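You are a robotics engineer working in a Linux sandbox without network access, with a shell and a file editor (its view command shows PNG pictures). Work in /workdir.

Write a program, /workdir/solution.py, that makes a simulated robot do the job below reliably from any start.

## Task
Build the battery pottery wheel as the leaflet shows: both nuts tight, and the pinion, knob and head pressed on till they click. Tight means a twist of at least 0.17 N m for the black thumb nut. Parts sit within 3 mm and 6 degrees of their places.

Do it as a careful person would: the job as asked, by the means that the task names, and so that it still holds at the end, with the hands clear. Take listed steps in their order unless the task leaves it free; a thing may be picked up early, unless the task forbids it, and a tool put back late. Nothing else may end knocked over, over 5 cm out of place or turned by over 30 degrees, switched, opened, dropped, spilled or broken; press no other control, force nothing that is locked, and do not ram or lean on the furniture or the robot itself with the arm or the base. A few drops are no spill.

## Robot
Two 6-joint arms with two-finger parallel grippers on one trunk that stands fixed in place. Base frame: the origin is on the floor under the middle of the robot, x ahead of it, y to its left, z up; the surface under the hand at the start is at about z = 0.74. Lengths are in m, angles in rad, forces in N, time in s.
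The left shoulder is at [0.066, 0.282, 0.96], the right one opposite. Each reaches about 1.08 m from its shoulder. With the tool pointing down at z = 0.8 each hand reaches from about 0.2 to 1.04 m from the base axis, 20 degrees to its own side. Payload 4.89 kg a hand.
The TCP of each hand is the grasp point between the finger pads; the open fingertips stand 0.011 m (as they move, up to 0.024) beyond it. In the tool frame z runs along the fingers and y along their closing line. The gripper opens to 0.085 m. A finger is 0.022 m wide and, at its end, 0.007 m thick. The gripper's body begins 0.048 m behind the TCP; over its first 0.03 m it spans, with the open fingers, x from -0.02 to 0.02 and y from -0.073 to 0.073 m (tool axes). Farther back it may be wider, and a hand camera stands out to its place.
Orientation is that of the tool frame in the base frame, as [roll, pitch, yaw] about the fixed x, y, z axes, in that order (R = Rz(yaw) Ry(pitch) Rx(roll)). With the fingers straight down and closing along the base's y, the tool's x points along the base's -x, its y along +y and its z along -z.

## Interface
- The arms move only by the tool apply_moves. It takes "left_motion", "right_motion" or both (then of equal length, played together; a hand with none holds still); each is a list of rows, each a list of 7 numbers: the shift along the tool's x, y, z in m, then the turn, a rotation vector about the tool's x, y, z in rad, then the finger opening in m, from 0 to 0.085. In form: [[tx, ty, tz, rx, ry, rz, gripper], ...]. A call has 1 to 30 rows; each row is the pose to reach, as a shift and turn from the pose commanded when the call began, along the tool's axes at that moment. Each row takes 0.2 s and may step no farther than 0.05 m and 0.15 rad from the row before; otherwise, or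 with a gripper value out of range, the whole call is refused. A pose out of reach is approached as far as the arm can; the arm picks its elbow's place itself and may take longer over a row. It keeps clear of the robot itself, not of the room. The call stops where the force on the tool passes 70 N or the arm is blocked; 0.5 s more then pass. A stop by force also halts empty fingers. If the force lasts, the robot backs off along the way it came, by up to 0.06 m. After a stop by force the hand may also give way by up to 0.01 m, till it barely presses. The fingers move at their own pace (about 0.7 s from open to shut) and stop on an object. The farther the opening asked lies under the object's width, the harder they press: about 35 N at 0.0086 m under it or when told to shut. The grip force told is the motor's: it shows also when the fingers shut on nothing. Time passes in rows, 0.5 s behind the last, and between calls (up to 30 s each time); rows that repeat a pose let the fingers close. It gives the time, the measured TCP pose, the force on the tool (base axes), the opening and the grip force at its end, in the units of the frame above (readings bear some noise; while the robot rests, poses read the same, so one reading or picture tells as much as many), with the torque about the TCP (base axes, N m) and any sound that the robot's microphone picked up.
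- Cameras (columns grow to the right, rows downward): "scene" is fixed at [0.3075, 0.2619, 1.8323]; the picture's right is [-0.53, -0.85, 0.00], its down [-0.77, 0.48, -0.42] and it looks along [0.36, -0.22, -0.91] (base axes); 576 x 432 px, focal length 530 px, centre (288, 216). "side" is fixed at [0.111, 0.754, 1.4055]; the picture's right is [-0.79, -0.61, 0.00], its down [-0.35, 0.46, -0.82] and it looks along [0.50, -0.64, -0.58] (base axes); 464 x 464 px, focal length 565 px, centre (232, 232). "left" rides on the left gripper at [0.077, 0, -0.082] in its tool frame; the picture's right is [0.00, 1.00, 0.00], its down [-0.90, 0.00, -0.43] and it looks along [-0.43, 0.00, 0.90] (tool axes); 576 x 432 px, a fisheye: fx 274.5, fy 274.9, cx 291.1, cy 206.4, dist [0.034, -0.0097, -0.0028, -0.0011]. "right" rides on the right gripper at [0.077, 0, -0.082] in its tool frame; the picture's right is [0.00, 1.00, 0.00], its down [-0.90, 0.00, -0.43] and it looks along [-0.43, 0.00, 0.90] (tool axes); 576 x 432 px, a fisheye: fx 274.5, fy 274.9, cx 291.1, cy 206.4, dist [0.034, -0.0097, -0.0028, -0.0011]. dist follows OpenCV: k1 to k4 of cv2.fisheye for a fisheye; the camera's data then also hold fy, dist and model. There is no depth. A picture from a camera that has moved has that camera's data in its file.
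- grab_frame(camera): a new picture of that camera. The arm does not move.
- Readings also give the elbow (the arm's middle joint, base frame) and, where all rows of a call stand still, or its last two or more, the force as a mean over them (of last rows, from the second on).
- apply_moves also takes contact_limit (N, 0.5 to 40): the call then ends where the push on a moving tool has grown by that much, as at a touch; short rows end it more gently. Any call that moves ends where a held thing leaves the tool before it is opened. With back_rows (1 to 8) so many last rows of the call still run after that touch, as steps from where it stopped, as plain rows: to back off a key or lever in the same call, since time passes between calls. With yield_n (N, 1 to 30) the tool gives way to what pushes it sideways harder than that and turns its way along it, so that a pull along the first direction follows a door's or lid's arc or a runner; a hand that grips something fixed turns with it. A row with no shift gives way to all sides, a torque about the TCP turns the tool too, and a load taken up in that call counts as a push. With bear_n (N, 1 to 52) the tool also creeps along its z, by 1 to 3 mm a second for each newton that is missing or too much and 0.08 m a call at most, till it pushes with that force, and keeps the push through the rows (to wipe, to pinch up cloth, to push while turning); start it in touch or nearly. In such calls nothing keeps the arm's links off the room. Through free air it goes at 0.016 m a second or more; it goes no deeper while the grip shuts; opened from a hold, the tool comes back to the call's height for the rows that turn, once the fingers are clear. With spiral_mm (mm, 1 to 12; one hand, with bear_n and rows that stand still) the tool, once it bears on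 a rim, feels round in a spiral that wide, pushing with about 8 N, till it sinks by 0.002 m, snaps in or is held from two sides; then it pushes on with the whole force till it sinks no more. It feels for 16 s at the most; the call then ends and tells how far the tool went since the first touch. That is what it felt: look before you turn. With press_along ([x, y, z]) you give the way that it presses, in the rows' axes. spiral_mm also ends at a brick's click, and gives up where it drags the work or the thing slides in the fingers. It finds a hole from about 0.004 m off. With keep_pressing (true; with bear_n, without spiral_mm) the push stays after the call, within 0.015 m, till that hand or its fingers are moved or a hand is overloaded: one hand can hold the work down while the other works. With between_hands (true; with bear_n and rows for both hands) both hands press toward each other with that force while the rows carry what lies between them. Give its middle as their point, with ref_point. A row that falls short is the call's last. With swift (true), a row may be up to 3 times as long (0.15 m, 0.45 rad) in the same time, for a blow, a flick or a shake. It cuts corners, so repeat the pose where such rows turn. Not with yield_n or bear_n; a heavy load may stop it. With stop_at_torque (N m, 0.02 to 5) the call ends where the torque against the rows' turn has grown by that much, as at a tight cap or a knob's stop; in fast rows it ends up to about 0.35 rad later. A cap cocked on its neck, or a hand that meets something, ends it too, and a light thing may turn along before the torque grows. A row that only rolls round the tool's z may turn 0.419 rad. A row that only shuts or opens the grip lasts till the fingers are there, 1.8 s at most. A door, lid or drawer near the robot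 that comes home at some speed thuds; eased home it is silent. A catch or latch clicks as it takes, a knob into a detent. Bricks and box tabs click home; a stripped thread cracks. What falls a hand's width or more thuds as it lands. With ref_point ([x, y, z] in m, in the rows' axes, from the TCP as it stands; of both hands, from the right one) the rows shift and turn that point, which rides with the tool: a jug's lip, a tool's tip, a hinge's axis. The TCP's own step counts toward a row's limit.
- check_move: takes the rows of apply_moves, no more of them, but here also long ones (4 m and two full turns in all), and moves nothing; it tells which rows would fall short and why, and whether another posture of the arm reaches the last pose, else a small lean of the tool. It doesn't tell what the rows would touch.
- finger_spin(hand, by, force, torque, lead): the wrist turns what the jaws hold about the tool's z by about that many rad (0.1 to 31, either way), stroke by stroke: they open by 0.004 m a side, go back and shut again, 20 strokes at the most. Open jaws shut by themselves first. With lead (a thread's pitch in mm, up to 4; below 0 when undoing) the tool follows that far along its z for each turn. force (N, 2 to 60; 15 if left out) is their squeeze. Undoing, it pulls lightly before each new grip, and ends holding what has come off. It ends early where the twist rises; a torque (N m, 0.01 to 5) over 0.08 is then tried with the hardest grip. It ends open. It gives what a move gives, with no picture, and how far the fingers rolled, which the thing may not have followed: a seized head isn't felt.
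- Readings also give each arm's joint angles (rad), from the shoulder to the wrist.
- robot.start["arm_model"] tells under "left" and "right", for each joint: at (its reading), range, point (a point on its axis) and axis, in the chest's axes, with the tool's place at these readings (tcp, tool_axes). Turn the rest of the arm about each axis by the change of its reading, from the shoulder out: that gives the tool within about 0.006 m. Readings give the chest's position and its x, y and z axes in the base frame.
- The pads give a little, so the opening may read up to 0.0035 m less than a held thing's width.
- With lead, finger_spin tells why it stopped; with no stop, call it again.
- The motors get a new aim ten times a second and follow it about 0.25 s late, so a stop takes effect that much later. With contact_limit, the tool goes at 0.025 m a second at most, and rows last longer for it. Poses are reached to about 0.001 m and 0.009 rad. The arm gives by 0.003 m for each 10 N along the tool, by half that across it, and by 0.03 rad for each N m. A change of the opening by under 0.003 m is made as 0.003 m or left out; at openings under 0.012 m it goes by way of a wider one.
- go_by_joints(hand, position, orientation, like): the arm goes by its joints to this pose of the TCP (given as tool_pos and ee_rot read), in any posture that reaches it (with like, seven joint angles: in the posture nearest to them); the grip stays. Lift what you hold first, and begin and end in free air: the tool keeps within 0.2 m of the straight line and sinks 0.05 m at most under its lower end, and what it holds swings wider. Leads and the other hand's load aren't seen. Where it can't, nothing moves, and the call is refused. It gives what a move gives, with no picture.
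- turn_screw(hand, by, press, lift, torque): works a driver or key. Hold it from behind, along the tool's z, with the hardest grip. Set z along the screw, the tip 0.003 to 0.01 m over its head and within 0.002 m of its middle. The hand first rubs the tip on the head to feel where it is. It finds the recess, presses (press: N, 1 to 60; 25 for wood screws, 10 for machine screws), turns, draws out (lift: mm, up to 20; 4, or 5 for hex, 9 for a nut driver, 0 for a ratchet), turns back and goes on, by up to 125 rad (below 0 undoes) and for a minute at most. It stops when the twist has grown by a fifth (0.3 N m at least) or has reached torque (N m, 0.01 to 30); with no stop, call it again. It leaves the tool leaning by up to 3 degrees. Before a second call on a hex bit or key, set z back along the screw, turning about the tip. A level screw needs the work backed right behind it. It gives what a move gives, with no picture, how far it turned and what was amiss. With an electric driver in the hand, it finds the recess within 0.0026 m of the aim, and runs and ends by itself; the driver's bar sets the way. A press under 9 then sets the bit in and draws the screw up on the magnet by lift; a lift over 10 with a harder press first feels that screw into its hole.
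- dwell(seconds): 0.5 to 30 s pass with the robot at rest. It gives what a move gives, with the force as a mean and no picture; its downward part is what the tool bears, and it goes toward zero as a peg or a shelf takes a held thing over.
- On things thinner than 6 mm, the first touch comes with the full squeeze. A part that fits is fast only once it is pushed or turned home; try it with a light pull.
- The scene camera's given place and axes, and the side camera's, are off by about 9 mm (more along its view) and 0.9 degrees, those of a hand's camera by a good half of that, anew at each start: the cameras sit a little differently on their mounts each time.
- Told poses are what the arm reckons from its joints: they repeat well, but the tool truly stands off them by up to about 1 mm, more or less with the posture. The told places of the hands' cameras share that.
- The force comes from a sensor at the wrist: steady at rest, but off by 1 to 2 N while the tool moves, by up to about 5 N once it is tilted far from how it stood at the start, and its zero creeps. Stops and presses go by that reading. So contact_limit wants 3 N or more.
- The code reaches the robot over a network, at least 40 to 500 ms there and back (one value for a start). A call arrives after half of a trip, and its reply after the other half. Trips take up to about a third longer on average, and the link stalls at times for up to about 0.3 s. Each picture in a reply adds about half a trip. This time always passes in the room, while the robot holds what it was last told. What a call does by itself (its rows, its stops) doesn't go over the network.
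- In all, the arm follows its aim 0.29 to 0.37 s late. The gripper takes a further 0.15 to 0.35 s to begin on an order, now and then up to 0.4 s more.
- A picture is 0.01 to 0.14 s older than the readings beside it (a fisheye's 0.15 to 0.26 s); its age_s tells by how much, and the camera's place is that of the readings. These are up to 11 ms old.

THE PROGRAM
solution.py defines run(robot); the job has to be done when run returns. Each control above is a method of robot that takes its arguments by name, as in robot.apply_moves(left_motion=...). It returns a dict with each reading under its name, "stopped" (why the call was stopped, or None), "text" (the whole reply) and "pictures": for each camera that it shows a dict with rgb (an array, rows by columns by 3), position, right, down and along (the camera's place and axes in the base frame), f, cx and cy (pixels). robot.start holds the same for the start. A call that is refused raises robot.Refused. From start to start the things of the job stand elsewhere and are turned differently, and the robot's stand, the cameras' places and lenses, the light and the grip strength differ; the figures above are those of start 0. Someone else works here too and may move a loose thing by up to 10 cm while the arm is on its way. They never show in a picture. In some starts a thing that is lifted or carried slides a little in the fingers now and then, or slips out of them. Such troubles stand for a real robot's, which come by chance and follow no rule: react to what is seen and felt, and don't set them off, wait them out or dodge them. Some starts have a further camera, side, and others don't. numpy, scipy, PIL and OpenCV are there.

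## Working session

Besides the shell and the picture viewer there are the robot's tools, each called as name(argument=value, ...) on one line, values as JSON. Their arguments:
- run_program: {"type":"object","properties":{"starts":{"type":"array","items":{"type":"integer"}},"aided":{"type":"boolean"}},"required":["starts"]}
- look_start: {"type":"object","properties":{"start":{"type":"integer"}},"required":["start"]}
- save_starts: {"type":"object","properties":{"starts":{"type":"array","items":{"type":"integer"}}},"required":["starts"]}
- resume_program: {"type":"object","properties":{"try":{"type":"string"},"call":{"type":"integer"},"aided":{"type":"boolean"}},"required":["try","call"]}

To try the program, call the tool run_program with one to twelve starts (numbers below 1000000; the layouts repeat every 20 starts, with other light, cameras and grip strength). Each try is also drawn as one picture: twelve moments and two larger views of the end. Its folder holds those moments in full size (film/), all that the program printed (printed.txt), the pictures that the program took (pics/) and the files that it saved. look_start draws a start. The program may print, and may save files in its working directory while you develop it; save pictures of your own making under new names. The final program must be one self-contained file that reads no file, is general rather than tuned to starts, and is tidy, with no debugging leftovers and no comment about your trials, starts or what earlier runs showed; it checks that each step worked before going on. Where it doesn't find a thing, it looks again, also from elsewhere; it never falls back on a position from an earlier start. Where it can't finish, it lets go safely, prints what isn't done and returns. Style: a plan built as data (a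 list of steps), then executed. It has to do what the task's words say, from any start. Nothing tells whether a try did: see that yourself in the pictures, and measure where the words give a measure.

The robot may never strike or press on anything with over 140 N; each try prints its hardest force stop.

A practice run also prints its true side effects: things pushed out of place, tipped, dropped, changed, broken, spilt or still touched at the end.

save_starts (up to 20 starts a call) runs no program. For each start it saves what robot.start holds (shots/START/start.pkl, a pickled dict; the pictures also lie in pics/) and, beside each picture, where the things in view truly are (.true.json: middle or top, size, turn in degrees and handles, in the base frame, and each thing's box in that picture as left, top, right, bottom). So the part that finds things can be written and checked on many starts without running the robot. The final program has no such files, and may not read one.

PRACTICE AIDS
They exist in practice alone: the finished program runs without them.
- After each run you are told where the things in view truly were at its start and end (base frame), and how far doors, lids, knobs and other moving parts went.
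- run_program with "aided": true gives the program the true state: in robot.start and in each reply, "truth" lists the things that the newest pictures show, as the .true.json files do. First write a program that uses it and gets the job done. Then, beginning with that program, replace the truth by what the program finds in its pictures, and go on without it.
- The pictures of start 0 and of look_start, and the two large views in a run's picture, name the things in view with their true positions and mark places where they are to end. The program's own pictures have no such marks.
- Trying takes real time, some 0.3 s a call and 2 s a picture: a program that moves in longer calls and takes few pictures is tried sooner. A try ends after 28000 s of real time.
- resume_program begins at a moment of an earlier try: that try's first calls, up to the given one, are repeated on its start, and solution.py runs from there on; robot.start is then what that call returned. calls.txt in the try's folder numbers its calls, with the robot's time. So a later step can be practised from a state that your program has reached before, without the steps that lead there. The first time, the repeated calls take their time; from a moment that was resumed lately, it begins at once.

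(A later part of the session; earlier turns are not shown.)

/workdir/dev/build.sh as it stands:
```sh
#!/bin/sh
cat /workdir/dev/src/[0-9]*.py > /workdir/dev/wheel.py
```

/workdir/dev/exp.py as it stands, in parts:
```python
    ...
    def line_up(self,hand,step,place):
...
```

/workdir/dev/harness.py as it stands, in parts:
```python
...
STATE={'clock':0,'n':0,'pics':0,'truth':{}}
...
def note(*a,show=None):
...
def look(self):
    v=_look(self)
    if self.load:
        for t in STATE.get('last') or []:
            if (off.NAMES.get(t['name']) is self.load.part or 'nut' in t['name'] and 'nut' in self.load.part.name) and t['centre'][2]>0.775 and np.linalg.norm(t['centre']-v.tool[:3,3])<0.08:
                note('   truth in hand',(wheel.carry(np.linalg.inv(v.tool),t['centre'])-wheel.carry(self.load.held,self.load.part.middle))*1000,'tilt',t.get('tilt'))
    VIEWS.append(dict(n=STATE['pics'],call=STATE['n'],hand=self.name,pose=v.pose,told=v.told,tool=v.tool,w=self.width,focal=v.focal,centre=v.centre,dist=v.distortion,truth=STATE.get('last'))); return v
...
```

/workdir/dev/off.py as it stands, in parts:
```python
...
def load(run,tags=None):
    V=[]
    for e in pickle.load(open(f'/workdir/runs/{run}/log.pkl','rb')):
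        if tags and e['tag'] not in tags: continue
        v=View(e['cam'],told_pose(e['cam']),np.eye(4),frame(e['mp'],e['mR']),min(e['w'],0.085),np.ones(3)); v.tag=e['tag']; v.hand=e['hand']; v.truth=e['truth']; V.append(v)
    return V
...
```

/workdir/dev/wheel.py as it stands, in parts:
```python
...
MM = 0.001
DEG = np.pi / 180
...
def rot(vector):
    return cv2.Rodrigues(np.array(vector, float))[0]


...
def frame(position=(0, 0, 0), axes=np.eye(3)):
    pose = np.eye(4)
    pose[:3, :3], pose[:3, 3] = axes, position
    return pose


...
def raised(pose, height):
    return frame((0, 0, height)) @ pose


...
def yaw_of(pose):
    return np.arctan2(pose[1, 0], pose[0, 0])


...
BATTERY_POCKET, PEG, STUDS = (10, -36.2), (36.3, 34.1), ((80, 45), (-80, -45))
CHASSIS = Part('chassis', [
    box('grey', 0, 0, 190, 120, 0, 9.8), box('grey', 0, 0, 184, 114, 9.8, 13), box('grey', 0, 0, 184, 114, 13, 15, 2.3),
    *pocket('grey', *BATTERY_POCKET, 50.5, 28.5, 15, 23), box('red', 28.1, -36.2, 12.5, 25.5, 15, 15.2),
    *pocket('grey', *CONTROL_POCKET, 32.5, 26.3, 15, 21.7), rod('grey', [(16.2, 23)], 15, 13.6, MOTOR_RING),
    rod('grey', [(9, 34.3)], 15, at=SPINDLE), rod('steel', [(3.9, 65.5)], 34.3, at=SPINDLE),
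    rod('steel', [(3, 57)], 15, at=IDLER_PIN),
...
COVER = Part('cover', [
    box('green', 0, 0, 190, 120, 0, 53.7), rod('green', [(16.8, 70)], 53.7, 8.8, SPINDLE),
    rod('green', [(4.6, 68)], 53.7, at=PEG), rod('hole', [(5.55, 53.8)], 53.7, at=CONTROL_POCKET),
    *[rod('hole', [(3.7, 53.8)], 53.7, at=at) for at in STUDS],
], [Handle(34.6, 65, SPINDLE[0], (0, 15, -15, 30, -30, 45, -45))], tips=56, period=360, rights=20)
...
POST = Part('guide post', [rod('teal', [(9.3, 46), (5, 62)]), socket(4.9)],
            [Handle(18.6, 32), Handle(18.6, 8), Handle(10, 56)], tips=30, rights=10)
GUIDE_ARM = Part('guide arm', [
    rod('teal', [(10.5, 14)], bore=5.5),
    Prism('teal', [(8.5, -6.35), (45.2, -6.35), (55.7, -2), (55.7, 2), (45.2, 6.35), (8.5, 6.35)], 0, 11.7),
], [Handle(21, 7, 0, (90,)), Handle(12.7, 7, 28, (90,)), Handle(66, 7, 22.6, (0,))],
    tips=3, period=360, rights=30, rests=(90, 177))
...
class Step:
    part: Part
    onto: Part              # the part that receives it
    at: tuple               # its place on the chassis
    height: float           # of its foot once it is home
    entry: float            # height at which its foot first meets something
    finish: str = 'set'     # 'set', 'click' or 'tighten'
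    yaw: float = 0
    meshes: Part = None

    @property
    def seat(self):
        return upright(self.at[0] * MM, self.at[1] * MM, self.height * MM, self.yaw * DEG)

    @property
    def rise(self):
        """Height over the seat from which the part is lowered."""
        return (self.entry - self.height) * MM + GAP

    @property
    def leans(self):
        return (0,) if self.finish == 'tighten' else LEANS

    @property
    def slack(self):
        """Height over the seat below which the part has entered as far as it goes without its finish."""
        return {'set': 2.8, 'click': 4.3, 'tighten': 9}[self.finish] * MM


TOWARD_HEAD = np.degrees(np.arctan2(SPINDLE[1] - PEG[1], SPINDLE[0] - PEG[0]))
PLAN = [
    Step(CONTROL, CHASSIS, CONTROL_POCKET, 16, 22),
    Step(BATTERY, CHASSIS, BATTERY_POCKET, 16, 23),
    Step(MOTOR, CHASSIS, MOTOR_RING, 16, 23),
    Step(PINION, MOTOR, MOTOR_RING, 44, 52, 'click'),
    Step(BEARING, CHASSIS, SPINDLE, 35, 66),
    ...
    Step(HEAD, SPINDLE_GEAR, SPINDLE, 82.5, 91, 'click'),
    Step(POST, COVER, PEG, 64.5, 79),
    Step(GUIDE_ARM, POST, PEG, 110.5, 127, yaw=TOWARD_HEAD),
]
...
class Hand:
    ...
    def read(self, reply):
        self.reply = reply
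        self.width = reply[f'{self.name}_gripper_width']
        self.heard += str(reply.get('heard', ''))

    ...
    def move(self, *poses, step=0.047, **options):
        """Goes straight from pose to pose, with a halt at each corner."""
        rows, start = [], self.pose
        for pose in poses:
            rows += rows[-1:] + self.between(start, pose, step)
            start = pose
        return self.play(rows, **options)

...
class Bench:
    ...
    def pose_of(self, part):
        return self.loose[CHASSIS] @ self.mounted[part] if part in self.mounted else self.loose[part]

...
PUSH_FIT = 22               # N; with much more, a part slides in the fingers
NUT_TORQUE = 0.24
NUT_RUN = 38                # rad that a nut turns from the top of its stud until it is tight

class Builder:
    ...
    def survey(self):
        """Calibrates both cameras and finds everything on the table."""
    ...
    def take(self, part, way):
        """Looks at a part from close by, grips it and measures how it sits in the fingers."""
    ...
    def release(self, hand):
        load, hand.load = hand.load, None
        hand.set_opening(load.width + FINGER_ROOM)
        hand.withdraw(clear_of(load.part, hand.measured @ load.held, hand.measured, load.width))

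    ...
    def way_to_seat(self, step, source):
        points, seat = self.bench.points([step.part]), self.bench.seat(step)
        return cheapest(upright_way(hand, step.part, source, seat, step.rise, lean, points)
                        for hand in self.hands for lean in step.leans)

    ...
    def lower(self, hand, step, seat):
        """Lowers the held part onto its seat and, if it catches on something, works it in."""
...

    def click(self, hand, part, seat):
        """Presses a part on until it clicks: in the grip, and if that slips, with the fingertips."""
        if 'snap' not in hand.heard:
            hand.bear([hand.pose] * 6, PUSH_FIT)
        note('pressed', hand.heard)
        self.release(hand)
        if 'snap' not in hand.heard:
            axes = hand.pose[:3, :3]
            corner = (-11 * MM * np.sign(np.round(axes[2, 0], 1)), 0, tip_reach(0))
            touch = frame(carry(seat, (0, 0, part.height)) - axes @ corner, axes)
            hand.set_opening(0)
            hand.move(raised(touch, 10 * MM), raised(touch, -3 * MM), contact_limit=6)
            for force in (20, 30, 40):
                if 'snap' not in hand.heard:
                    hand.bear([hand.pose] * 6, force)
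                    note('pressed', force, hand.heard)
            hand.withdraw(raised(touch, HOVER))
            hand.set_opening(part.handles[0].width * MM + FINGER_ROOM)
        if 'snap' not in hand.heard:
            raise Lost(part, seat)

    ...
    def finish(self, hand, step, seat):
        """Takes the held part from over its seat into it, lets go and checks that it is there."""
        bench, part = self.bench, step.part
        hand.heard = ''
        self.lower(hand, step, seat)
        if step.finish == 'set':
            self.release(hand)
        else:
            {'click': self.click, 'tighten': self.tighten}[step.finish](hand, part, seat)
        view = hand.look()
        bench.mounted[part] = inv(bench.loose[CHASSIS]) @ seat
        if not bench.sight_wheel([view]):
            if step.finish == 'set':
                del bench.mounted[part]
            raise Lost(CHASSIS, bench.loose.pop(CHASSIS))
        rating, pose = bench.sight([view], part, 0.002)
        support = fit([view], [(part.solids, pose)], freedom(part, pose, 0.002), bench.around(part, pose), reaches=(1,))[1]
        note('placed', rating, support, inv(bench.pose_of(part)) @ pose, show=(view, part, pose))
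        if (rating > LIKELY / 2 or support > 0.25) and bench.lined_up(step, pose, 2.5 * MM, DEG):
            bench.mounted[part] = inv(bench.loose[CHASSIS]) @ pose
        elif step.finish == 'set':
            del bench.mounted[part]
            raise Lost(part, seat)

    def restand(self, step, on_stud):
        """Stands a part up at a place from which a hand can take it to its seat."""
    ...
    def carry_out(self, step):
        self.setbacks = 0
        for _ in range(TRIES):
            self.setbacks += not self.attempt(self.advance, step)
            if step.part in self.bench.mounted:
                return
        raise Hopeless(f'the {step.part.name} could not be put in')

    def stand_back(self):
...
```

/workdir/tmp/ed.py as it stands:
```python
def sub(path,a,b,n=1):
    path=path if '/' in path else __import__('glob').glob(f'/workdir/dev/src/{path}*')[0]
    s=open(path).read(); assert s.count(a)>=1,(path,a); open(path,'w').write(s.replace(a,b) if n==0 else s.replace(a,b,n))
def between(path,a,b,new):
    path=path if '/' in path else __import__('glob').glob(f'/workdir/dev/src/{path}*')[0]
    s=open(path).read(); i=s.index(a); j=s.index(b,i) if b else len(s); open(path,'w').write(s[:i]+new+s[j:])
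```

```bash
cd /workdir; cat > tmp/e1.py <<'E'
import sys; sys.path.insert(0,'tmp')
from ed import *
sub('20',"    meshes: Part = None\n","    meshes: Part = None\n    overhangs: bool = False     # along its x, so that its weight tips what carries it\n")
sub('20',"yaw=TOWARD_HEAD),","yaw=TOWARD_HEAD, overhangs=True),")
sub('70',"    def click(self","""    def rock(self, hand, seat, back=3.5, end=0):
        \"\"\"Rocks the post away from the held arm's tip, so that its foot slides to where its peg keeps it from tipping.\"\"\"
        for x, z in ((0, 2), (-back, 2), (end, 2), (end, -1)):
            hand.move(seat @ frame((x * MM, 0, z * MM)) @ inv(hand.load.held), contact_limit=4)
            note('rock', inv(seat) @ hand.measured @ hand.load.held, hand.reply[hand.name + '_force'], hand.reply['stopped'])

    def click(self""")
sub('70',"""        self.lower(hand, step, seat)
        if step.finish == 'set':""","""        self.lower(hand, step, seat)
        if step.overhangs:
            self.rock(hand, seat)
        if step.finish == 'set':""")
E
python tmp/e1.py; sh dev/build.sh; cat >> dev/exp.py <<'E'
def tilts(): 
    return [(t['name'][-4:],t.get('tilt'),round(t['centre'][2]*1000)) for t in STATE['last'] or [] if 'guide' in t['name']]
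def arms(variants):
    def body(robot):
        b=Builder(robot); b.survey(); S={st.part:st for st in PLAN}
        for p in (COVER,POST,GUIDE_ARM): b.carry_out(S[p])
        out=[('first',tilts())]; step=S[GUIDE_ARM]; bench=b.bench
        for back,end in variants:
            seat=bench.seat(step,bench.pose_of(GUIDE_ARM)); bench.loose[GUIDE_ARM]=raised(bench.mounted.pop(GUIDE_ARM)*0+seat,1*MM)
            way=b.way_to_seat(step,seat); way.pick=way.place; hand=way.hand; b.setbacks=3
            b.take(GUIDE_ARM,way)
            b.rock(hand,seat,back,end); b.release(hand); hand.look(); out.append((back,end,tilts()))
            note('RESULT',*out[-1]); bench.mounted[GUIDE_ARM]=inv(bench.loose[CHASSIS])@seat
        for o in out: print(o)
        b.stand_back()
    return body
E
cat > solution.py <<'E'
import sys; sys.path.insert(0,'/workdir/dev')
import harness, exp
def run(robot): harness.run(robot, exp.arms([(-3.5,0),(3.5,0),(-3.5,0),(2.5,0),(-3.5,0),(4.5,0),(-3.5,0),(3.5,-0.6),(-3.5,0),(3.5,0.6),(0,0)]))
E
```

```text
(no output)
```

run_program(starts=[41,30], aided=true)

```text
start 41: the program ran to its end; ended at 1129 s after 418 calls; force stops 0; side effects: none; picture: runs/019_start41/film.png
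truly, at the start (base frame, m): wheel chassis middle [0.74, 0.15, 0.776], turned -90.0 degrees; battery pack middle [0.614, 0.419, 0.749], turned -106.0 degrees; blue speed control middle [0.763, 0.336, 0.77], turned 162.0 degrees; motor middle [0.678, 0.345, 0.758], turned -60.0 degrees; black spacer sleeve middle [0.674, 0.007, 0.754], turned -136.0 degrees; brass thrust bearing middle [0.612, 0.161, 0.744], turned -2.0 degrees; yellow idler gear middle [0.655, -0.076, 0.748], turned -29.0 degrees; spindle gear middle [0.78, -0.313, 0.763], turned 21.0 degrees; green wheel cover middle [0.967, 0.499, 0.775], turned -176.0 degrees; purple slip pan middle [0.947, -0.186, 0.753], turned -9.0 degrees; teal guide post middle [0.572, 0.3, 0.771], turned 89.0 degrees; teal guide arm middle [0.852, -0.091, 0.747], turned -112.0 degrees; red pinion middle [0.899, 0.129, 0.748], turned 91.0 degrees; black thumb nut middle [0.728, -0.063, 0.746], turned -162.0 degrees; black thumb nut middle [0.627, 0.04, 0.746], turned -53.0 degrees; white speed knob middle [0.748, 0.282, 0.748], turned -84.0 degrees
truly, at the end (base frame, m): wheel chassis middle [0.74, 0.15, 0.776], turned -90.0 degrees; battery pack middle [0.614, 0.419, 0.749], turned -106.0 degrees; blue speed control middle [0.763, 0.336, 0.77], turned 162.0 degrees; motor middle [0.678, 0.345, 0.758], turned -60.0 degrees; black spacer sleeve middle [0.674, 0.007, 0.754], turned -136.0 degrees; brass thrust bearing middle [0.612, 0.161, 0.744], turned -2.0 degrees; yellow idler gear middle [0.655, -0.076, 0.748], turned -29.0 degrees; spindle gear middle [0.78, -0.313, 0.763], turned 21.0 degrees; green wheel cover middle [0.741, 0.149, 0.786], turned -90.0 degrees; purple slip pan middle [0.947, -0.186, 0.753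], turned -9.0 degrees; teal guide post middle [0.774, 0.115, 0.837], turned 71.0 degrees; teal guide arm middle [0.763, 0.137, 0.856], turned 115.0 degrees; red pinion middle [0.899, 0.129, 0.748], turned 91.0 degrees; black thumb nut middle [0.728, -0.063, 0.746], turned -162.0 degrees; black thumb nut middle [0.627, 0.04, 0.746], turned -53.0 degrees; white speed knob middle [0.748, 0.282, 0.748], turned -84.0 degrees
('first', [('post', 0, 836), (' arm', 4, 857)])
(-3.5, 0, [('post', 5, 837), (' arm', 9, 856)])
(3.5, 0, [('post', 0, 836), (' arm', 4, 857)])
(-3.5, 0, [('post', 5, 837), (' arm', 9, 856)])
(2.5, 0, [('post', 5, 837), (' arm', 9, 856)])
(-3.5, 0, [('post', 0, 836), (' arm', 4, 857)])
(4.5, 0, [('post', 5, 837), (' arm', 9, 856)])
(-3.5, 0, [('post', 5, 837), (' arm', 9, 857)])
(3.5, -0.6, [('post', 5, 837), (' arm', 9, 856)])
(-3.5, 0, [('post', 5, 837), (' arm', 9, 856)])
(3.5, 0.6, [('post', 5, 837), (' arm', 9, 856)])
(0, 0, [('post', 5, 837), (' arm', 9, 856)])
sim 1128.5 real 1409 cpu 357 pics 119

start 30: the program ran to its end; ended at 373 s after 229 calls; force stops 0; side effects: none; picture: runs/019_start30/film.png
truly, at the start (base frame, m): wheel chassis middle [0.544, 0.168, 0.776], turned 154.0 degrees; battery pack middle [0.477, 0.388, 0.749], turned -92.0 degrees; blue speed control middle [0.7, 0.322, 0.77], turned 166.0 degrees; motor middle [0.54, 0.345, 0.758], turned -81.0 degrees; black spacer sleeve middle [0.429, 0.301, 0.754], turned 146.0 degrees; brass thrust bearing middle [0.665, 0.029, 0.744], turned 45.0 degrees; yellow idler gear middle [0.561, -0.078, 0.748], turned -2.0 degrees; spindle gear middle [0.448, -0.013, 0.763], turned 25.0 degrees; green wheel cover middle [0.767, 0.524, 0.775], turned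 -136.0 degrees; purple slip pan middle [0.688, -0.122, 0.753], turned 72.0 degrees; teal guide post middle [0.775, 0.2, 0.771], turned -43.0 degrees; teal guide arm middle [0.544, -0.175, 0.747], turned -144.0 degrees; red pinion middle [0.722, 0.217, 0.748], turned -106.0 degrees; black thumb nut middle [0.748, 0.098, 0.746], turned 100.0 degrees; black thumb nut middle [0.477, -0.188, 0.746], turned 39.0 degrees; white speed knob middle [0.476, 0.486, 0.748], turned -46.0 degrees
truly, at the end (base frame, m): wheel chassis middle [0.544, 0.168, 0.776], turned 154.0 degrees; battery pack middle [0.477, 0.388, 0.749], turned -92.0 degrees; blue speed control middle [0.7, 0.322, 0.77], turned 166.0 degrees; motor middle [0.54, 0.345, 0.758], turned -81.0 degrees; black spacer sleeve middle [0.429, 0.301, 0.754], turned 146.0 degrees; brass thrust bearing middle [0.665, 0.029, 0.744], turned 45.0 degrees; yellow idler gear middle [0.561, -0.078, 0.748], turned -2.0 degrees; spindle gear middle [0.448, -0.013, 0.763], turned 25.0 degrees; green wheel cover middle [0.543, 0.168, 0.786], turned 154.0 degrees; purple slip pan middle [0.688, -0.122, 0.753], turned 72.0 degrees; teal guide post middle [0.498, 0.153, 0.837], turned -61.0 degrees; teal guide arm middle [0.522, 0.154, 0.856], turned 1.0 degrees; red pinion middle [0.722, 0.217, 0.748], turned -106.0 degrees; black thumb nut middle [0.748, 0.098, 0.746], turned 100.0 degrees; black thumb nut middle [0.477, -0.188, 0.746], turned 39.0 degrees; white speed knob middle [0.476, 0.486, 0.748], turned -46.0 degrees
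('first', [('post', 0, 836), (' arm', 4, 857)])
(-3.5, 0, [('post', 0, 836), (' arm', 4, 857)])
(3.5, 0, [('post', 4, 837), (' arm', 8, 856)])
(-3.5, 0, [('post', 4, 837), (' arm', 8, 856)])
(2.5, 0, [('post', 4, 837), (' arm', 8, 856)])
(-3.5, 0, [('post', 4, 837), (' arm', 8, 856)])
(4.5, 0, [('post', 4, 837), (' arm', 8, 856)])
(-3.5, 0, [('post', 4, 837), (' arm', 8, 856)])
(3.5, -0.6, [('post', 4, 837), (' arm', 8, 856)])
(-3.5, 0, [('post', 4, 837), (' arm', 8, 856)])
(3.5, 0.6, [('post', 4, 837), (' arm', 8, 856)])
(0, 0, [('post', 4, 837), (' arm', 8, 856)])
sim 372.5 real 541 cpu 56 pics 63
```

```bash
cd /workdir; grep -E "rock|RESULT|held|down|TROUBLE" runs/019_start30/notes.txt | sed -n '3,200p' | cut -c1-150 | head -56
```

```text
[54 148s p22] held 0 0.0187 [ 0.3  0.2 54.4 -4.9 -3141.  3.3]
[60 159s p24] down [-0.2 -0. 0.4 3.7 7.5 0.3]
[69 174s p27] held 0 0.0207 [ 0.3  0.  27.7 -22.8 -3137.2  8.1]
[76 188s p29] down [ 0.9 -0.5 0.7 -1.4 1.3 -0.5]
[77 189s p29] rock [ 0.2 0.8 1.6 -1.4 1.3 -0.5] [0.9, 0.4, -0.4] None
[78 190s p29] rock [-4.1 -0. 1.6 -1.5 -0.7 -0.5] [1.2, 0.3, 0.4] None
[79 192s p29] rock [-0.3 0.8 1.6 -1.4 1.3 -0.5] [0.7, 0.3, 0.0] None
[80 193s p29] rock [-0.4 0.8 0.4 -1.4 1.3 -0.5] [0.2, 0.7, 0.6] stopped in row 1 (left hand): the force on the tool changed by as much
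[89 204s p32] held 0 0.0207 [ -0.5  0.  26.6 -39.7 -3139.3 -0.4]
[90 205s p32] rock [ 0.1 -0.3 1.2 0.3 -1. 2. ] [0.8, 1.1, 0.5] None
[91 206s p32] rock [3.1 0.4 2.3 0.3 1. 2. ] [0.2, 1.0, 0.4] None
[92 207s p32] rock [-0.1 -0.2 2.2 0.3 -1. 2. ] [0.7, 0.4, 0.4] None
[93 209s p32] rock [ 0.2 -0.3 1.2 0.3 -1. 2. ] [0.6, 0.9, 1.5] stopped in row 1 (left hand): the force on the tool changed by as much
[97 212s p33] RESULT -3.50 0 [('post', 0, 836), (' arm', 4, 857)]
[102 219s p35] held 0 0.0207 [ -0.5 0. 26.5 -7.8 3140.4 0.4]
[103 221s p35] rock [ 0.2 -0. 2.2 -0.8 0.8 2. ] [0.3, 1.1, 0.5] None
[104 222s p35] rock [-1.9 0.3 2.2 -1.8 -8.2 1.9] [3.7, 0.7, 0.1] None
[105 223s p35] rock [-0.2 0.2 2.5 -0.8 0.8 2. ] [0.8, 0.9, 0.7] None
[106 224s p35] rock [ 0.5 -0.3 0.9 -1.8 -3.2 2. ] [-0.3, 0.4, 4.5] None
[110 228s p36] RESULT 3.50 0 [('post', 4, 837), (' arm', 8, 856)]
[115 234s p38] held 0 0.0207 [ -2.  0.1 26.9 2.7 3135.1 0.4]
[116 236s p38] rock [ 1.3 0.2 2. -1.8 -4.5 -0.5] [3.2, 0.0, 0.7] None
[117 237s p38] rock [ 3.5 -0.3 2. 0.4 2.5 -0.5] [0.4, -0.2, 0.4] None
[118 238s p38] rock [ 1.1 -0.2 1.9 0.3 -4.5 -0.5] [2.3, 0.2, 0.1] None
[119 240s p38] rock [ 1.4 -0.2 1.2 -1.8 -6.5 -0.5] [1.1, 0.7, 0.4] stopped in row 1 (left hand): the force on the tool changed by as much
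[123 243s p39] RESULT -3.50 0 [('post', 4, 837), (' arm', 8, 856)]
[128 250s p41] held 0 0.0207 [ -1.3 0.2 26.3 -8.9 3141.2 -1.2]
[129 252s p41] rock [ 1. -0.1 1.8 -0.8 -7.4 -7.9] [2.6, -0.1, 1.0] None
[130 253s p41] rock [-1.7 -0.6 1.5 1.4 -7.4 -7.9] [3.9, 0.6, 0.7] None
[131 254s p41] rock [ 0.3 0.1 1.1 -0.8 1.6 -7.9] [0.6, 0.4, 0.4] None
[132 255s p41] rock [ 0.9 -0.2 0.6 -0.8 -0.4 -7.9] [1.3, 0.7, 1.2] stopped in row 1 (left hand): the force on the tool changed by as much
[136 259s p42] RESULT 2.50 0 [('post', 4, 837), (' arm', 8, 856)]
[141 265s p44] held 0 0.0207 [ -1.8 0. 26.4 9. 3141.3 -1.2]
[142 267s p44] rock [ 1.2 -0.4 2.4 -0.9 -7.2 4.5] [3.8, 0.5, 0.6] None
[143 268s p44] rock [ 3.8 -0.7 2.1 -0.8 1.8 3.5] [0.6, 0.4, -0.1] None
[144 269s p44] rock [ 1. -0.1 2.2 -0.9 -5.2 3.5] [2.3, 0.7, 0.0] None
[145 271s p44] rock [ 1.1 -0.1 1.9 -0.9 -7.2 3.5] [2.0, 0.7, 0.2] stopped in row 1 (left hand): the force on the tool changed by as much
[149 274s p45] RESULT -3.50 0 [('post', 4, 837), (' arm', 8, 856)]
[154 281s p47] held 0 0.0211 [ -1.1 0. 25.5 -10.8 3139.8 -1.3]
[155 283s p47] rock [ 0.7 -0.2 2.3 4.5 -8.8 0.1] [3.3, -0.4, -0.2] None
[156 284s p47] rock [ -2.9 0.3 2.3 2.5 -12.8 0.1] [4.5, -0.7, 0.2] None
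[157 285s p47] rock [-0.3 1. 2. 6.5 -3.8 0.1] [0.8, 0.8, -0.2] None
[158 286s p47] rock [ 1.1 -0.1 0.8 6.5 -4.8 0.1] [1.2, 0.9, 0.1] stopped in row 1 (left hand): the force on the tool changed by as much
[162 290s p48] RESULT 4.50 0 [('post', 4, 837), (' arm', 8, 856)]
[167 296s p50] held 0 0.0207 [ -0.9 0.3 26.4 10.4 3134.8 -3. ]
[168 298s p50] rock [ 0.4 0.1 2.1 -3.7 -6.8 3.4] [3.5, -0.1, 0.8] None
[169 299s p50] rock [ 3. -0.4 2. 0.4 1.2 4.4] [0.6, 1.0, -0.1] None
[170 300s p50] rock [ 0.3 -0.2 2.1 -1.7 -2.8 4.4] [2.7, 0.3, 0.2] None
[171 301s p50] rock [ 0.5 -0.4 1.3 -1.7 -4.8 4.4] [1.8, 0.5, 0.5] stopped in row 1 (left hand): the force on the tool changed by as much
[175 305s p51] RESULT -3.50 0 [('post', 4, 837), (' arm', 8, 856)]
[180 312s p53] held 0 0.0207 [ -1.8  0.1 26.9  1.6 -3132.7 -5.9]
[181 313s p53] rock [ 0.8 -0.4 1.9 -0.2 -5.1 6. ] [2.7, 0.4, 1.1] None
[182 314s p53] rock [-2.4 -0.2 2. -2.2 -7.1 5.9] [5.2, -0.2, 0.4] None
[183 316s p53] rock [-0.7 -0.6 2. -0.2 -0.1 6. ] [1.4, 0.6, 0.2] None
[184 317s p53] rock [-0.2 -0.6 0.5 -0.2 -0.1 6. ] [1.2, 0.7, 0.9] stopped in row 1 (left hand): the force on the tool changed by as much
[188 321s p54] RESULT 3.50 -0.60 [('post', 4, 837), (' arm', 8, 856)]
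```

```bash
cd /workdir; grep -E "rock|RESULT|held|down|TROUBLE" runs/019_start41/notes.txt | cut -c1-150 | tail -74 | head -44; sed -n '30,400p' runs/019_start41/notes.txt | grep -E "TROUBLE|found|gone" | cut -c1-120 | head -20
```

```text
[242 798s p76] rock [-0.4 0.3 0.8 -3.3 5.6 -0.4] [-1.0, 0.3, -0.4] stopped in row 1 (left hand): the force on the tool changed by as much
[246 803s p77] TROUBLE the guide arm is not where it should be
[264 893s p85] held 0 0.0209 [ 1.4 -0.2 27.6 -3141.5 -17.1  5.1]
[265 896s p85] down [ 3.2 0.5 0.4 0.4 -5.2 -2.3]
[266 898s p85] rock [ 0.9 0.2 1. 3.6 1.8 -0.3] [-0.5, 0.9, -1.2] None
[267 899s p85] rock [-1.8 0.3 0.9 3.6 -5.2 -0.3] [-2.1, 3.4, -1.3] None
[268 900s p85] rock [ 0.4 0.5 1.2 3.5 3.8 -1.3] [-0.2, 0.1, -0.8] None
[269 902s p85] rock [ 0.1 0.4 -0.2 3.5 3.8 -1.3] [-0.1, -0.4, -0.3] stopped in row 1 (left hand): the force on the tool changed by as much
[278 915s p88] held 0 0.0209 [ 0.2 -0.2 26.3 -3140.5 -14.9 -1.5]
[279 917s p88] rock [ 0.5 0.5 2. 1.7 -1. -0.6] [-0.5, -0.1, -0.8] None
[280 919s p88] rock [ 3.2 0.3 1.8 1.7 -1. -0.6] [-0.5, -0.1, -1.2] None
[281 920s p88] rock [ 0. 0.2 1.8 0.7 -1. 1.4] [-0.6, 0.4, -0.9] None
[282 922s p88] rock [ 0.1 0.2 1. -0.5 -1. -0.6] [-0.7, 0.5, 2.0] None
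[286 926s p89] RESULT -3.50 0 [('post', 5, 837), (' arm', 9, 856)]
[291 934s p91] held 0 0.0209 [ 0.8 -0.2 26.9 3138.4 11.7 4.1]
[292 937s p91] rock [ 1.7 0.6 1.1 2.5 -7.4 1.4] [-1.4, 2.9, -1.1] None
[293 938s p91] rock [-1.7 0.5 0.8 0.5 -9.4 1.4] [-1.5, 4.0, -1.1] None
[294 940s p91] rock [-0.5 0. 2. 0.4 0.6 1.4] [-0.2, -0.2, -1.0] None
[295 941s p91] rock [-0.1 0.8 0.2 0.4 -0.4 1.4] [0.0, -0.2, -0.6] stopped in row 1 (left hand): the force on the tool changed by as much
[299 946s p92] RESULT 3.50 0 [('post', 0, 836), (' arm', 4, 857)]
[304 954s p94] held 0 0.0209 [ -0. -0.1 26.3 3141.3 8. -0.1]
[305 957s p94] rock [ 0.3 -0.2 1.9 1.4 -0. -0.2] [-0.2, -0.3, -0.8] None
[306 958s p94] rock [ 3.5 -0.1 2. 0.4 -0. -0.2] [0.3, 0.0, -1.5] None
[307 960s p94] rock [ 0.4 -0.1 1.7 1.4 -2. -0.2] [-0.4, 0.2, -0.9] None
[308 961s p94] rock [ 0.4 -0.1 1. 1.4 -2. -0.2] [-0.2, -0.1, -0.2] stopped in row 1 (left hand): the force on the tool changed by as much
[312 966s p95] RESULT -3.50 0 [('post', 5, 837), (' arm', 9, 856)]
[317 974s p97] held 0 0.0209 [ 1.5 -0.1 26.7 3141.2 11.4 0.2]
[318 976s p97] rock [ 1.3 0.4 1.3 1.3 -8.9 -1.4] [-1.6, 2.6, -0.7] None
[319 978s p97] rock [-0.9 -0.2 1.2 1.3 -8.9 -1.4] [-2.3, 2.8, -0.4] None
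[320 979s p97] rock [-0. 0.2 1.9 5.2 -1.8 -1.4] [-0.6, 0.6, -1.0] None
[321 981s p97] rock [-0. 0.3 0.5 5.2 0.2 -1.4] [-0.3, 0.6, -0.4] stopped in row 1 (left hand): the force on the tool changed by as much
[325 985s p98] RESULT 2.50 0 [('post', 5, 837), (' arm', 9, 856)]
[330 993s p100] held 0 0.0209 [ 1.3 -0.2 26.1 -3139.9 -26.7  4. ]
[331 996s p100] rock [ 1.7 0.1 0.7 2.1 -9.5 -3.1] [-1.5, 2.3, -0.6] None
[332 997s p100] rock [ 3.2 -0.6 2.2 -0.1 1.5 -4.1] [-0.1, -0.1, -0.6] None
[333 998s p100] rock [ 1.1 -0.2 2. 1. -6.5 -4.1] [-1.3, 1.8, -0.5] None
[334 1000s p100] rock [ 0.7 0.1 1.9 0. -7.5 -4.1] [-0.5, 1.1, -0.3] stopped in row 1 (left hand): the force on the tool changed by as much
[338 1005s p101] RESULT -3.50 0 [('post', 0, 836), (' arm', 4, 857)]
[343 1013s p103] held 0 0.0209 [ -0.7 -0.1 26.4 3137.4 -2.  6. ]
[344 1015s p103] rock [ 0.5 0.5 1.9 1.5 -0.2 -3.8] [0.2, -0.3, -1.0] None
[345 1017s p103] rock [-2.6 0.7 1.5 1.4 -3.2 -3.8] [-1.1, 1.6, -0.7] stopped in row 1 (left hand): the force on the tool changed by as much
[346 1018s p103] rock [-1. 0. 2.7 -4.5 3.8 3.2] [-0.1, -0.5, -1.3] None
[347 1020s p103] rock [-0.4 0. 0.4 -2.5 1.8 2.2] [-0.3, -0.2, -0.7] stopped in row 1 (left hand): the force on the tool changed by as much
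[351 1025s p104] RESULT 4.50 0 [('post', 5, 837), (' arm', 9, 856)]
[85 236s p30] TROUBLE the guide arm is not where it should be
[99 304s p36] found guide arm 0.30 [ 774.3 115.9 850.6 -125.4 69.6 1923.2] lean 7.01 | err [ 1.1 0.7 -1.2] tilt 7
[128 384s p43] TROUBLE the guide arm is not where it should be
[141 444s p49] found guide arm 0.30 [ 773.3 118.4 864. 1579.7 2524.2 -110.6] lean 169.80 | err [ 1.3 0.4 -2.9] tilt 8
[154 502s p51] TROUBLE the guide arm is not where it should be
[172 572s p57] found guide arm 0.62 [ 642.5 101.8 795.7 -2205.6 34.7 2205.6] lean 90.00 | err [0.5 0.1 0.1] tilt 90
[203 658s p64] TROUBLE the guide arm is not where it should be
[217 724s p70] found guide arm 0.31 [ 774.9 115.4 851. -117.6 70.5 2009.4] lean 6.60 | err [ 0.9 0.4 -0.7] tilt 7
[246 803s p77] TROUBLE the guide arm is not where it should be
[259 864s p83] found guide arm 0.35 [ 774.4 116.4 851.3 -156.7 87. 2014.4] lean 8.61 | err [ 1.2 0.5 -1.2] tilt 9
```

```bash
cd /workdir
cat > tmp/e1.py <<'E'
import sys; sys.path.insert(0,'tmp')
from ed import *
sub('20',"    overhangs: bool = False     # along its x, so that its weight tips what carries it\n","    snug: float = None      # direction in which it is pushed across its play\n")
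sub('20',"yaw=TOWARD_HEAD, overhangs=True),","yaw=TOWARD_HEAD),")
sub('20',"Step(POST, COVER, PEG, 64.5, 79),","Step(POST, COVER, PEG, 64.5, 79, snug=TOWARD_HEAD),      # there the peg keeps the arm's weight from tipping it")
between('70',"    def rock(","    def click(self",'''    def snug_up(self, hand, step, seat):
        """Slides the held part across its play until it bears on that side."""
        aside = frame(rot([0, 0, yaw_of(self.bench.loose[CHASSIS]) + step.snug * DEG]) @ (SNUG, 0, 0)) @ seat
        hand.move(*[raised(pose, 1.5 * MM) @ inv(hand.load.held) for pose in (seat, aside)])
        note('snug', inv(aside) @ hand.measured @ hand.load.held, hand.reply[hand.name + '_force'])
        hand.move(raised(aside, -MM) @ inv(hand.load.held), contact_limit=4, step=MM)
        note('snug', inv(aside) @ hand.measured @ hand.load.held, hand.reply[hand.name + '_force'])

''')
sub('70',"""        if step.overhangs:
            self.rock(hand, seat)
""","""        if step.snug is not None:
            self.snug_up(hand, step, seat)
""")
sub('70',"NUT_TORQUE = 0.24\n","SNUG = 1.5 * MM\nNUT_TORQUE = 0.24\n")
s=open('dev/exp.py').read(); s=s[:s.index('def arms(')]
s+='''def arms(variants):
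    def body(robot):
        b=Builder(robot); b.survey(); S={st.part:st for st in PLAN}; bench=b.bench; out=[]
        b.carry_out(S[COVER]); step=S[GUIDE_ARM]
        for k,(snug,sag) in enumerate(variants):
            wheel.SNUG=snug*MM; b.setbacks=0
            if k==0: b.carry_out(S[POST])
            else:
                seat=bench.seat(S[POST]); del bench.mounted[POST]; bench.loose[POST]=raised(seat,0.3*MM)
                way=b.way_to_seat(S[POST],seat); way.pick=way.place; b.setbacks=2; b.take(POST,way); b.finish(way.hand,S[POST],seat)
            way=b.way_to_seat(step,bench.loose[GUIDE_ARM]); hand=way.hand; b.take(GUIDE_ARM,way); seat=b.line_up(hand,step,way.place)
            b.lower(hand,step,seat)
            if sag: hand.move(seat@frame((0,0,1.0*MM),rot([0,sag*DEG,0]))@inv(hand.load.held))
            b.release(hand); hand.look(); out.append((snug,sag,tilts())); note('RESULT',*out[-1])
            if k<len(variants)-1:
                bench.loose[GUIDE_ARM]=seat@frame((1.5*MM,0,1*MM),rot([0,5*DEG,0])); b.setbacks=3; b.restand(step,False)
        for o in out: print(o)
        b.stand_back()
    return body
'''
open('dev/exp.py','w').write(s)
E
python tmp/e1.py; sh dev/build.sh
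cat > solution.py <<'E'
import sys; sys.path.insert(0,'/workdir/dev')
import harness, exp
def run(robot): harness.run(robot, exp.arms([(1.5,0),(-1.5,0),(1.5,0),(1.5,0),(-1.5,3.5),(1.5,3.5),(1.0,0),(2.0,0)]))
E
```

```text
(no output)
```

run_program(starts=[41,30], aided=true)

```text
start 41: the program ran to its end; ended at 208 s after 69 calls; force stops 0; side effects: none; picture: runs/020_start41/film.png
truly, at the start (base frame, m): wheel chassis middle [0.74, 0.15, 0.776], turned -90.0 degrees; battery pack middle [0.614, 0.419, 0.749], turned -106.0 degrees; blue speed control middle [0.763, 0.336, 0.77], turned 162.0 degrees; motor middle [0.678, 0.345, 0.758], turned -60.0 degrees; black spacer sleeve middle [0.674, 0.007, 0.754], turned -136.0 degrees; brass thrust bearing middle [0.612, 0.161, 0.744], turned -2.0 degrees; yellow idler gear middle [0.655, -0.076, 0.748], turned -29.0 degrees; spindle gear middle [0.78, -0.313, 0.763], turned 21.0 degrees; green wheel cover middle [0.967, 0.499, 0.775], turned -176.0 degrees; purple slip pan middle [0.947, -0.186, 0.753], turned -9.0 degrees; teal guide post middle [0.572, 0.3, 0.771], turned 89.0 degrees; teal guide arm middle [0.852, -0.091, 0.747], turned -112.0 degrees; red pinion middle [0.899, 0.129, 0.748], turned 91.0 degrees; black thumb nut middle [0.728, -0.063, 0.746], turned -162.0 degrees; black thumb nut middle [0.627, 0.04, 0.746], turned -53.0 degrees; white speed knob middle [0.748, 0.282, 0.748], turned -84.0 degrees
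truly, at the end (base frame, m): wheel chassis middle [0.74, 0.15, 0.776], turned -90.0 degrees; battery pack middle [0.614, 0.419, 0.749], turned -106.0 degrees; blue speed control middle [0.763, 0.336, 0.77], turned 162.0 degrees; motor middle [0.678, 0.345, 0.758], turned -60.0 degrees; black spacer sleeve middle [0.674, 0.007, 0.754], turned -136.0 degrees; brass thrust bearing middle [0.612, 0.161, 0.744], turned -2.0 degrees; yellow idler gear middle [0.655, -0.076, 0.748], turned -29.0 degrees; spindle gear middle [0.78, -0.313, 0.763], turned 21.0 degrees; green wheel cover middle [0.74, 0.15, 0.786], turned -90.0 degrees; purple slip pan middle [0.947, -0.186, 0.753], turned -9.0 degrees; teal guide post middle [0.774, 0.115, 0.836], turned 73.0 degrees; teal guide arm middle [0.786, -0.044, 0.747], turned -118.0 degrees; red pinion middle [0.899, 0.129, 0.748], turned 91.0 degrees; black thumb nut middle [0.728, -0.063, 0.746], turned -162.0 degrees; black thumb nut middle [0.627, 0.04, 0.746], turned -53.0 degrees; white speed knob middle [0.748, 0.282, 0.748], turned -84.0 degrees
EXC Lost('the guide arm is not where it should be') (1536, 'take')
sim 206.7 real 232 cpu 58 pics 26

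start 30: the program ran to its end; ended at 569 s after 297 calls; force stops 0; side effects: none; picture: runs/020_start30/film.png
truly, at the start (base frame, m): wheel chassis middle [0.544, 0.168, 0.776], turned 154.0 degrees; battery pack middle [0.477, 0.388, 0.749], turned -92.0 degrees; blue speed control middle [0.7, 0.322, 0.77], turned 166.0 degrees; motor middle [0.54, 0.345, 0.758], turned -81.0 degrees; black spacer sleeve middle [0.429, 0.301, 0.754], turned 146.0 degrees; brass thrust bearing middle [0.665, 0.029, 0.744], turned 45.0 degrees; yellow idler gear middle [0.561, -0.078, 0.748], turned -2.0 degrees; spindle gear middle [0.448, -0.013, 0.763], turned 25.0 degrees; green wheel cover middle [0.767, 0.524, 0.775], turned -136.0 degrees; purple slip pan middle [0.688, -0.122, 0.753], turned 72.0 degrees; teal guide post middle [0.775, 0.2, 0.771], turned -43.0 degrees; teal guide arm middle [0.544, -0.175, 0.747], turned -144.0 degrees; red pinion middle [0.722, 0.217, 0.748], turned -106.0 degrees; black thumb nut middle [0.748, 0.098, 0.746], turned 100.0 degrees; black thumb nut middle [0.477, -0.188, 0.746], turned 39.0 degrees; white speed knob middle [0.476, 0.486, 0.748], turned -46.0 degrees
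truly, at the end (base frame, m): wheel chassis middle [0.544, 0.168, 0.776], turned 154.0 degrees; battery pack middle [0.477, 0.388, 0.749], turned -92.0 degrees; blue speed control middle [0.7, 0.322, 0.77], turned 166.0 degrees; motor middle [0.54, 0.345, 0.758], turned -81.0 degrees; black spacer sleeve middle [0.429, 0.301, 0.754], turned 146.0 degrees; brass thrust bearing middle [0.665, 0.029, 0.744], turned 45.0 degrees; yellow idler gear middle [0.561, -0.078, 0.748], turned -2.0 degrees; spindle gear middle [0.448, -0.013, 0.763], turned 25.0 degrees; green wheel cover middle [0.545, 0.168, 0.786], turned 154.0 degrees; purple slip pan middle [0.688, -0.122, 0.753], turned 72.0 degrees; teal guide post middle [0.498, 0.153, 0.836], turned -56.0 degrees; teal guide arm middle [0.544, -0.036, 0.747], turned 52.0 degrees; red pinion middle [0.722, 0.217, 0.748], turned -106.0 degrees; black thumb nut middle [0.748, 0.098, 0.746], turned 100.0 degrees; black thumb nut middle [0.477, -0.188, 0.746], turned 39.0 degrees; white speed knob middle [0.476, 0.486, 0.748], turned -46.0 degrees
EXC Lost('the guide arm is not where it should be') (1064, 'check_hold')
sim 569.2 real 608 cpu 84 pics 87
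```

```bash
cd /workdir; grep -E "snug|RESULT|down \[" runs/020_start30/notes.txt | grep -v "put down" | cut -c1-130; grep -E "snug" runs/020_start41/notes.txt
```

```text
[45 137s p19] down [-0.4 -0.2 0.4 3. -2.3 -1.9]
[60 162s p24] down [ 0.6 -0.3 0.5 -2.2 -0.1 -0.5]
[61 163s p24] snug [-0.7 -0.5 1.6 -2.2 1.9 -0.5] [-1.0, 0.6, 0.3]
[62 165s p24] snug [-0.4 -0.5 0.5 -2.2 -0.1 -0.5] [-0.2, 0.9, -0.1]
[78 194s p29] down [ 0.5 -0.2 0.6 -1.5 2.6 6.3]
[82 198s p30] RESULT 1.50 0 [('post', 0, 836), (' arm', 4, 857)]
[98 230s p34] down [-0.9 0.3 0.1 1.5 -0.4 0.5]
[99 231s p34] snug [-0.4 -1.1 1.4 0.4 3.4 0.5] [2.7, -0.5, 0.1]
[100 233s p34] snug [-0.4 -0.8 0.4 0.2 4.4 0.5] [1.6, 0.3, 0.8]
[115 258s p39] down [ 0.1 -0.2 0.5 2.3 1.1 2.1]
[119 261s p40] RESULT -1.50 0 [('post', 4, 837), (' arm', 8, 856)]
[135 293s p44] down [ 0.1 -0.3 0.5 0.4 -1. -0.3]
[136 294s p44] snug [ 0.2 0.1 1.1 0.4 -1. -0.3] [-0.6, 1.1, 1.1]
[137 296s p44] snug [-0. 0.1 0.5 0.4 -1. -0.3] [-0.4, 0.7, 4.0]
[152 321s p49] down [ 0.5 0.6 0.3 -4.4 -0.5 -0.7]
[156 324s p50] RESULT 1.50 0 [('post', 0, 836), (' arm', 4, 857)]
[172 357s p54] down [-0.9 -0.2 0.3 0.7 -0.7 0.6]
[173 358s p54] snug [ 0.4 0.4 1.1 0.7 -0.7 0.6] [0.6, 0.7, 1.0]
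[174 360s p54] snug [ 0.5 0.5 0.3 0.7 -0.7 0.6] [0.9, 0.7, 3.3]
[189 385s p59] down [ 0. 0. 0.5 -2.3 4.2 -3.5]
[193 388s p60] RESULT 1.50 0 [('post', 0, 836), (' arm', 4, 857)]
[209 421s p64] down [-0.8 0.4 0.1 0.4 -0.2 0. ]
[210 422s p64] snug [-0.9 -0.1 1.4 -1.8 4.4 0. ] [3.9, 0.0, 0.6]
[211 424s p64] snug [-0.9 -0.1 0.3 -1.8 4.4 0. ] [3.5, 0.2, 2.4]
[226 448s p69] down [ 0.3 -0.2 0.5 -4. -1.1 2.2]
[231 454s p70] RESULT -1.50 3.50 [('post', 0, 836), (' arm', 4, 857)]
[247 486s p74] down [-0.4 -0.1 0.2 1. -0.5 -0.9]
[248 488s p74] snug [ 0.3 0.2 1. 1. -0.5 -0.9] [0.2, 0.8, 0.6]
[249 489s p74] snug [ 0.2 0.3 0.3 1. -0.5 -0.9] [0.4, 1.0, 1.0]
[264 514s p79] down [ 0.3 -0.1 0.2 -0.3 -2.8 0.9]
[269 519s p80] RESULT 1.50 3.50 [('post', 4, 837), (' arm', 8, 856)]
[285 551s p84] down [-0.1 -0.1 0.5 0.8 -0.7 -0.3]
[286 553s p84] snug [ 0.3 0.1 1.1 0.8 -0.7 -0.3] [-0.3, 0.7, 1.8]
[287 554s p84] snug [-0.1 0.1 0.6 0.8 -0.7 -0.3] [-0.4, 1.3, 4.8]
[61 189s p24] snug [-0.2 -0.5 0.9 -1.3 0.9 -0.2] [-0.4, -0.8, -1.0]
[62 190s p24] snug [-0.2 -0.5 0.7 -1.3 1.9 -0.2] [-0.8, -2.3, 2.8]
```

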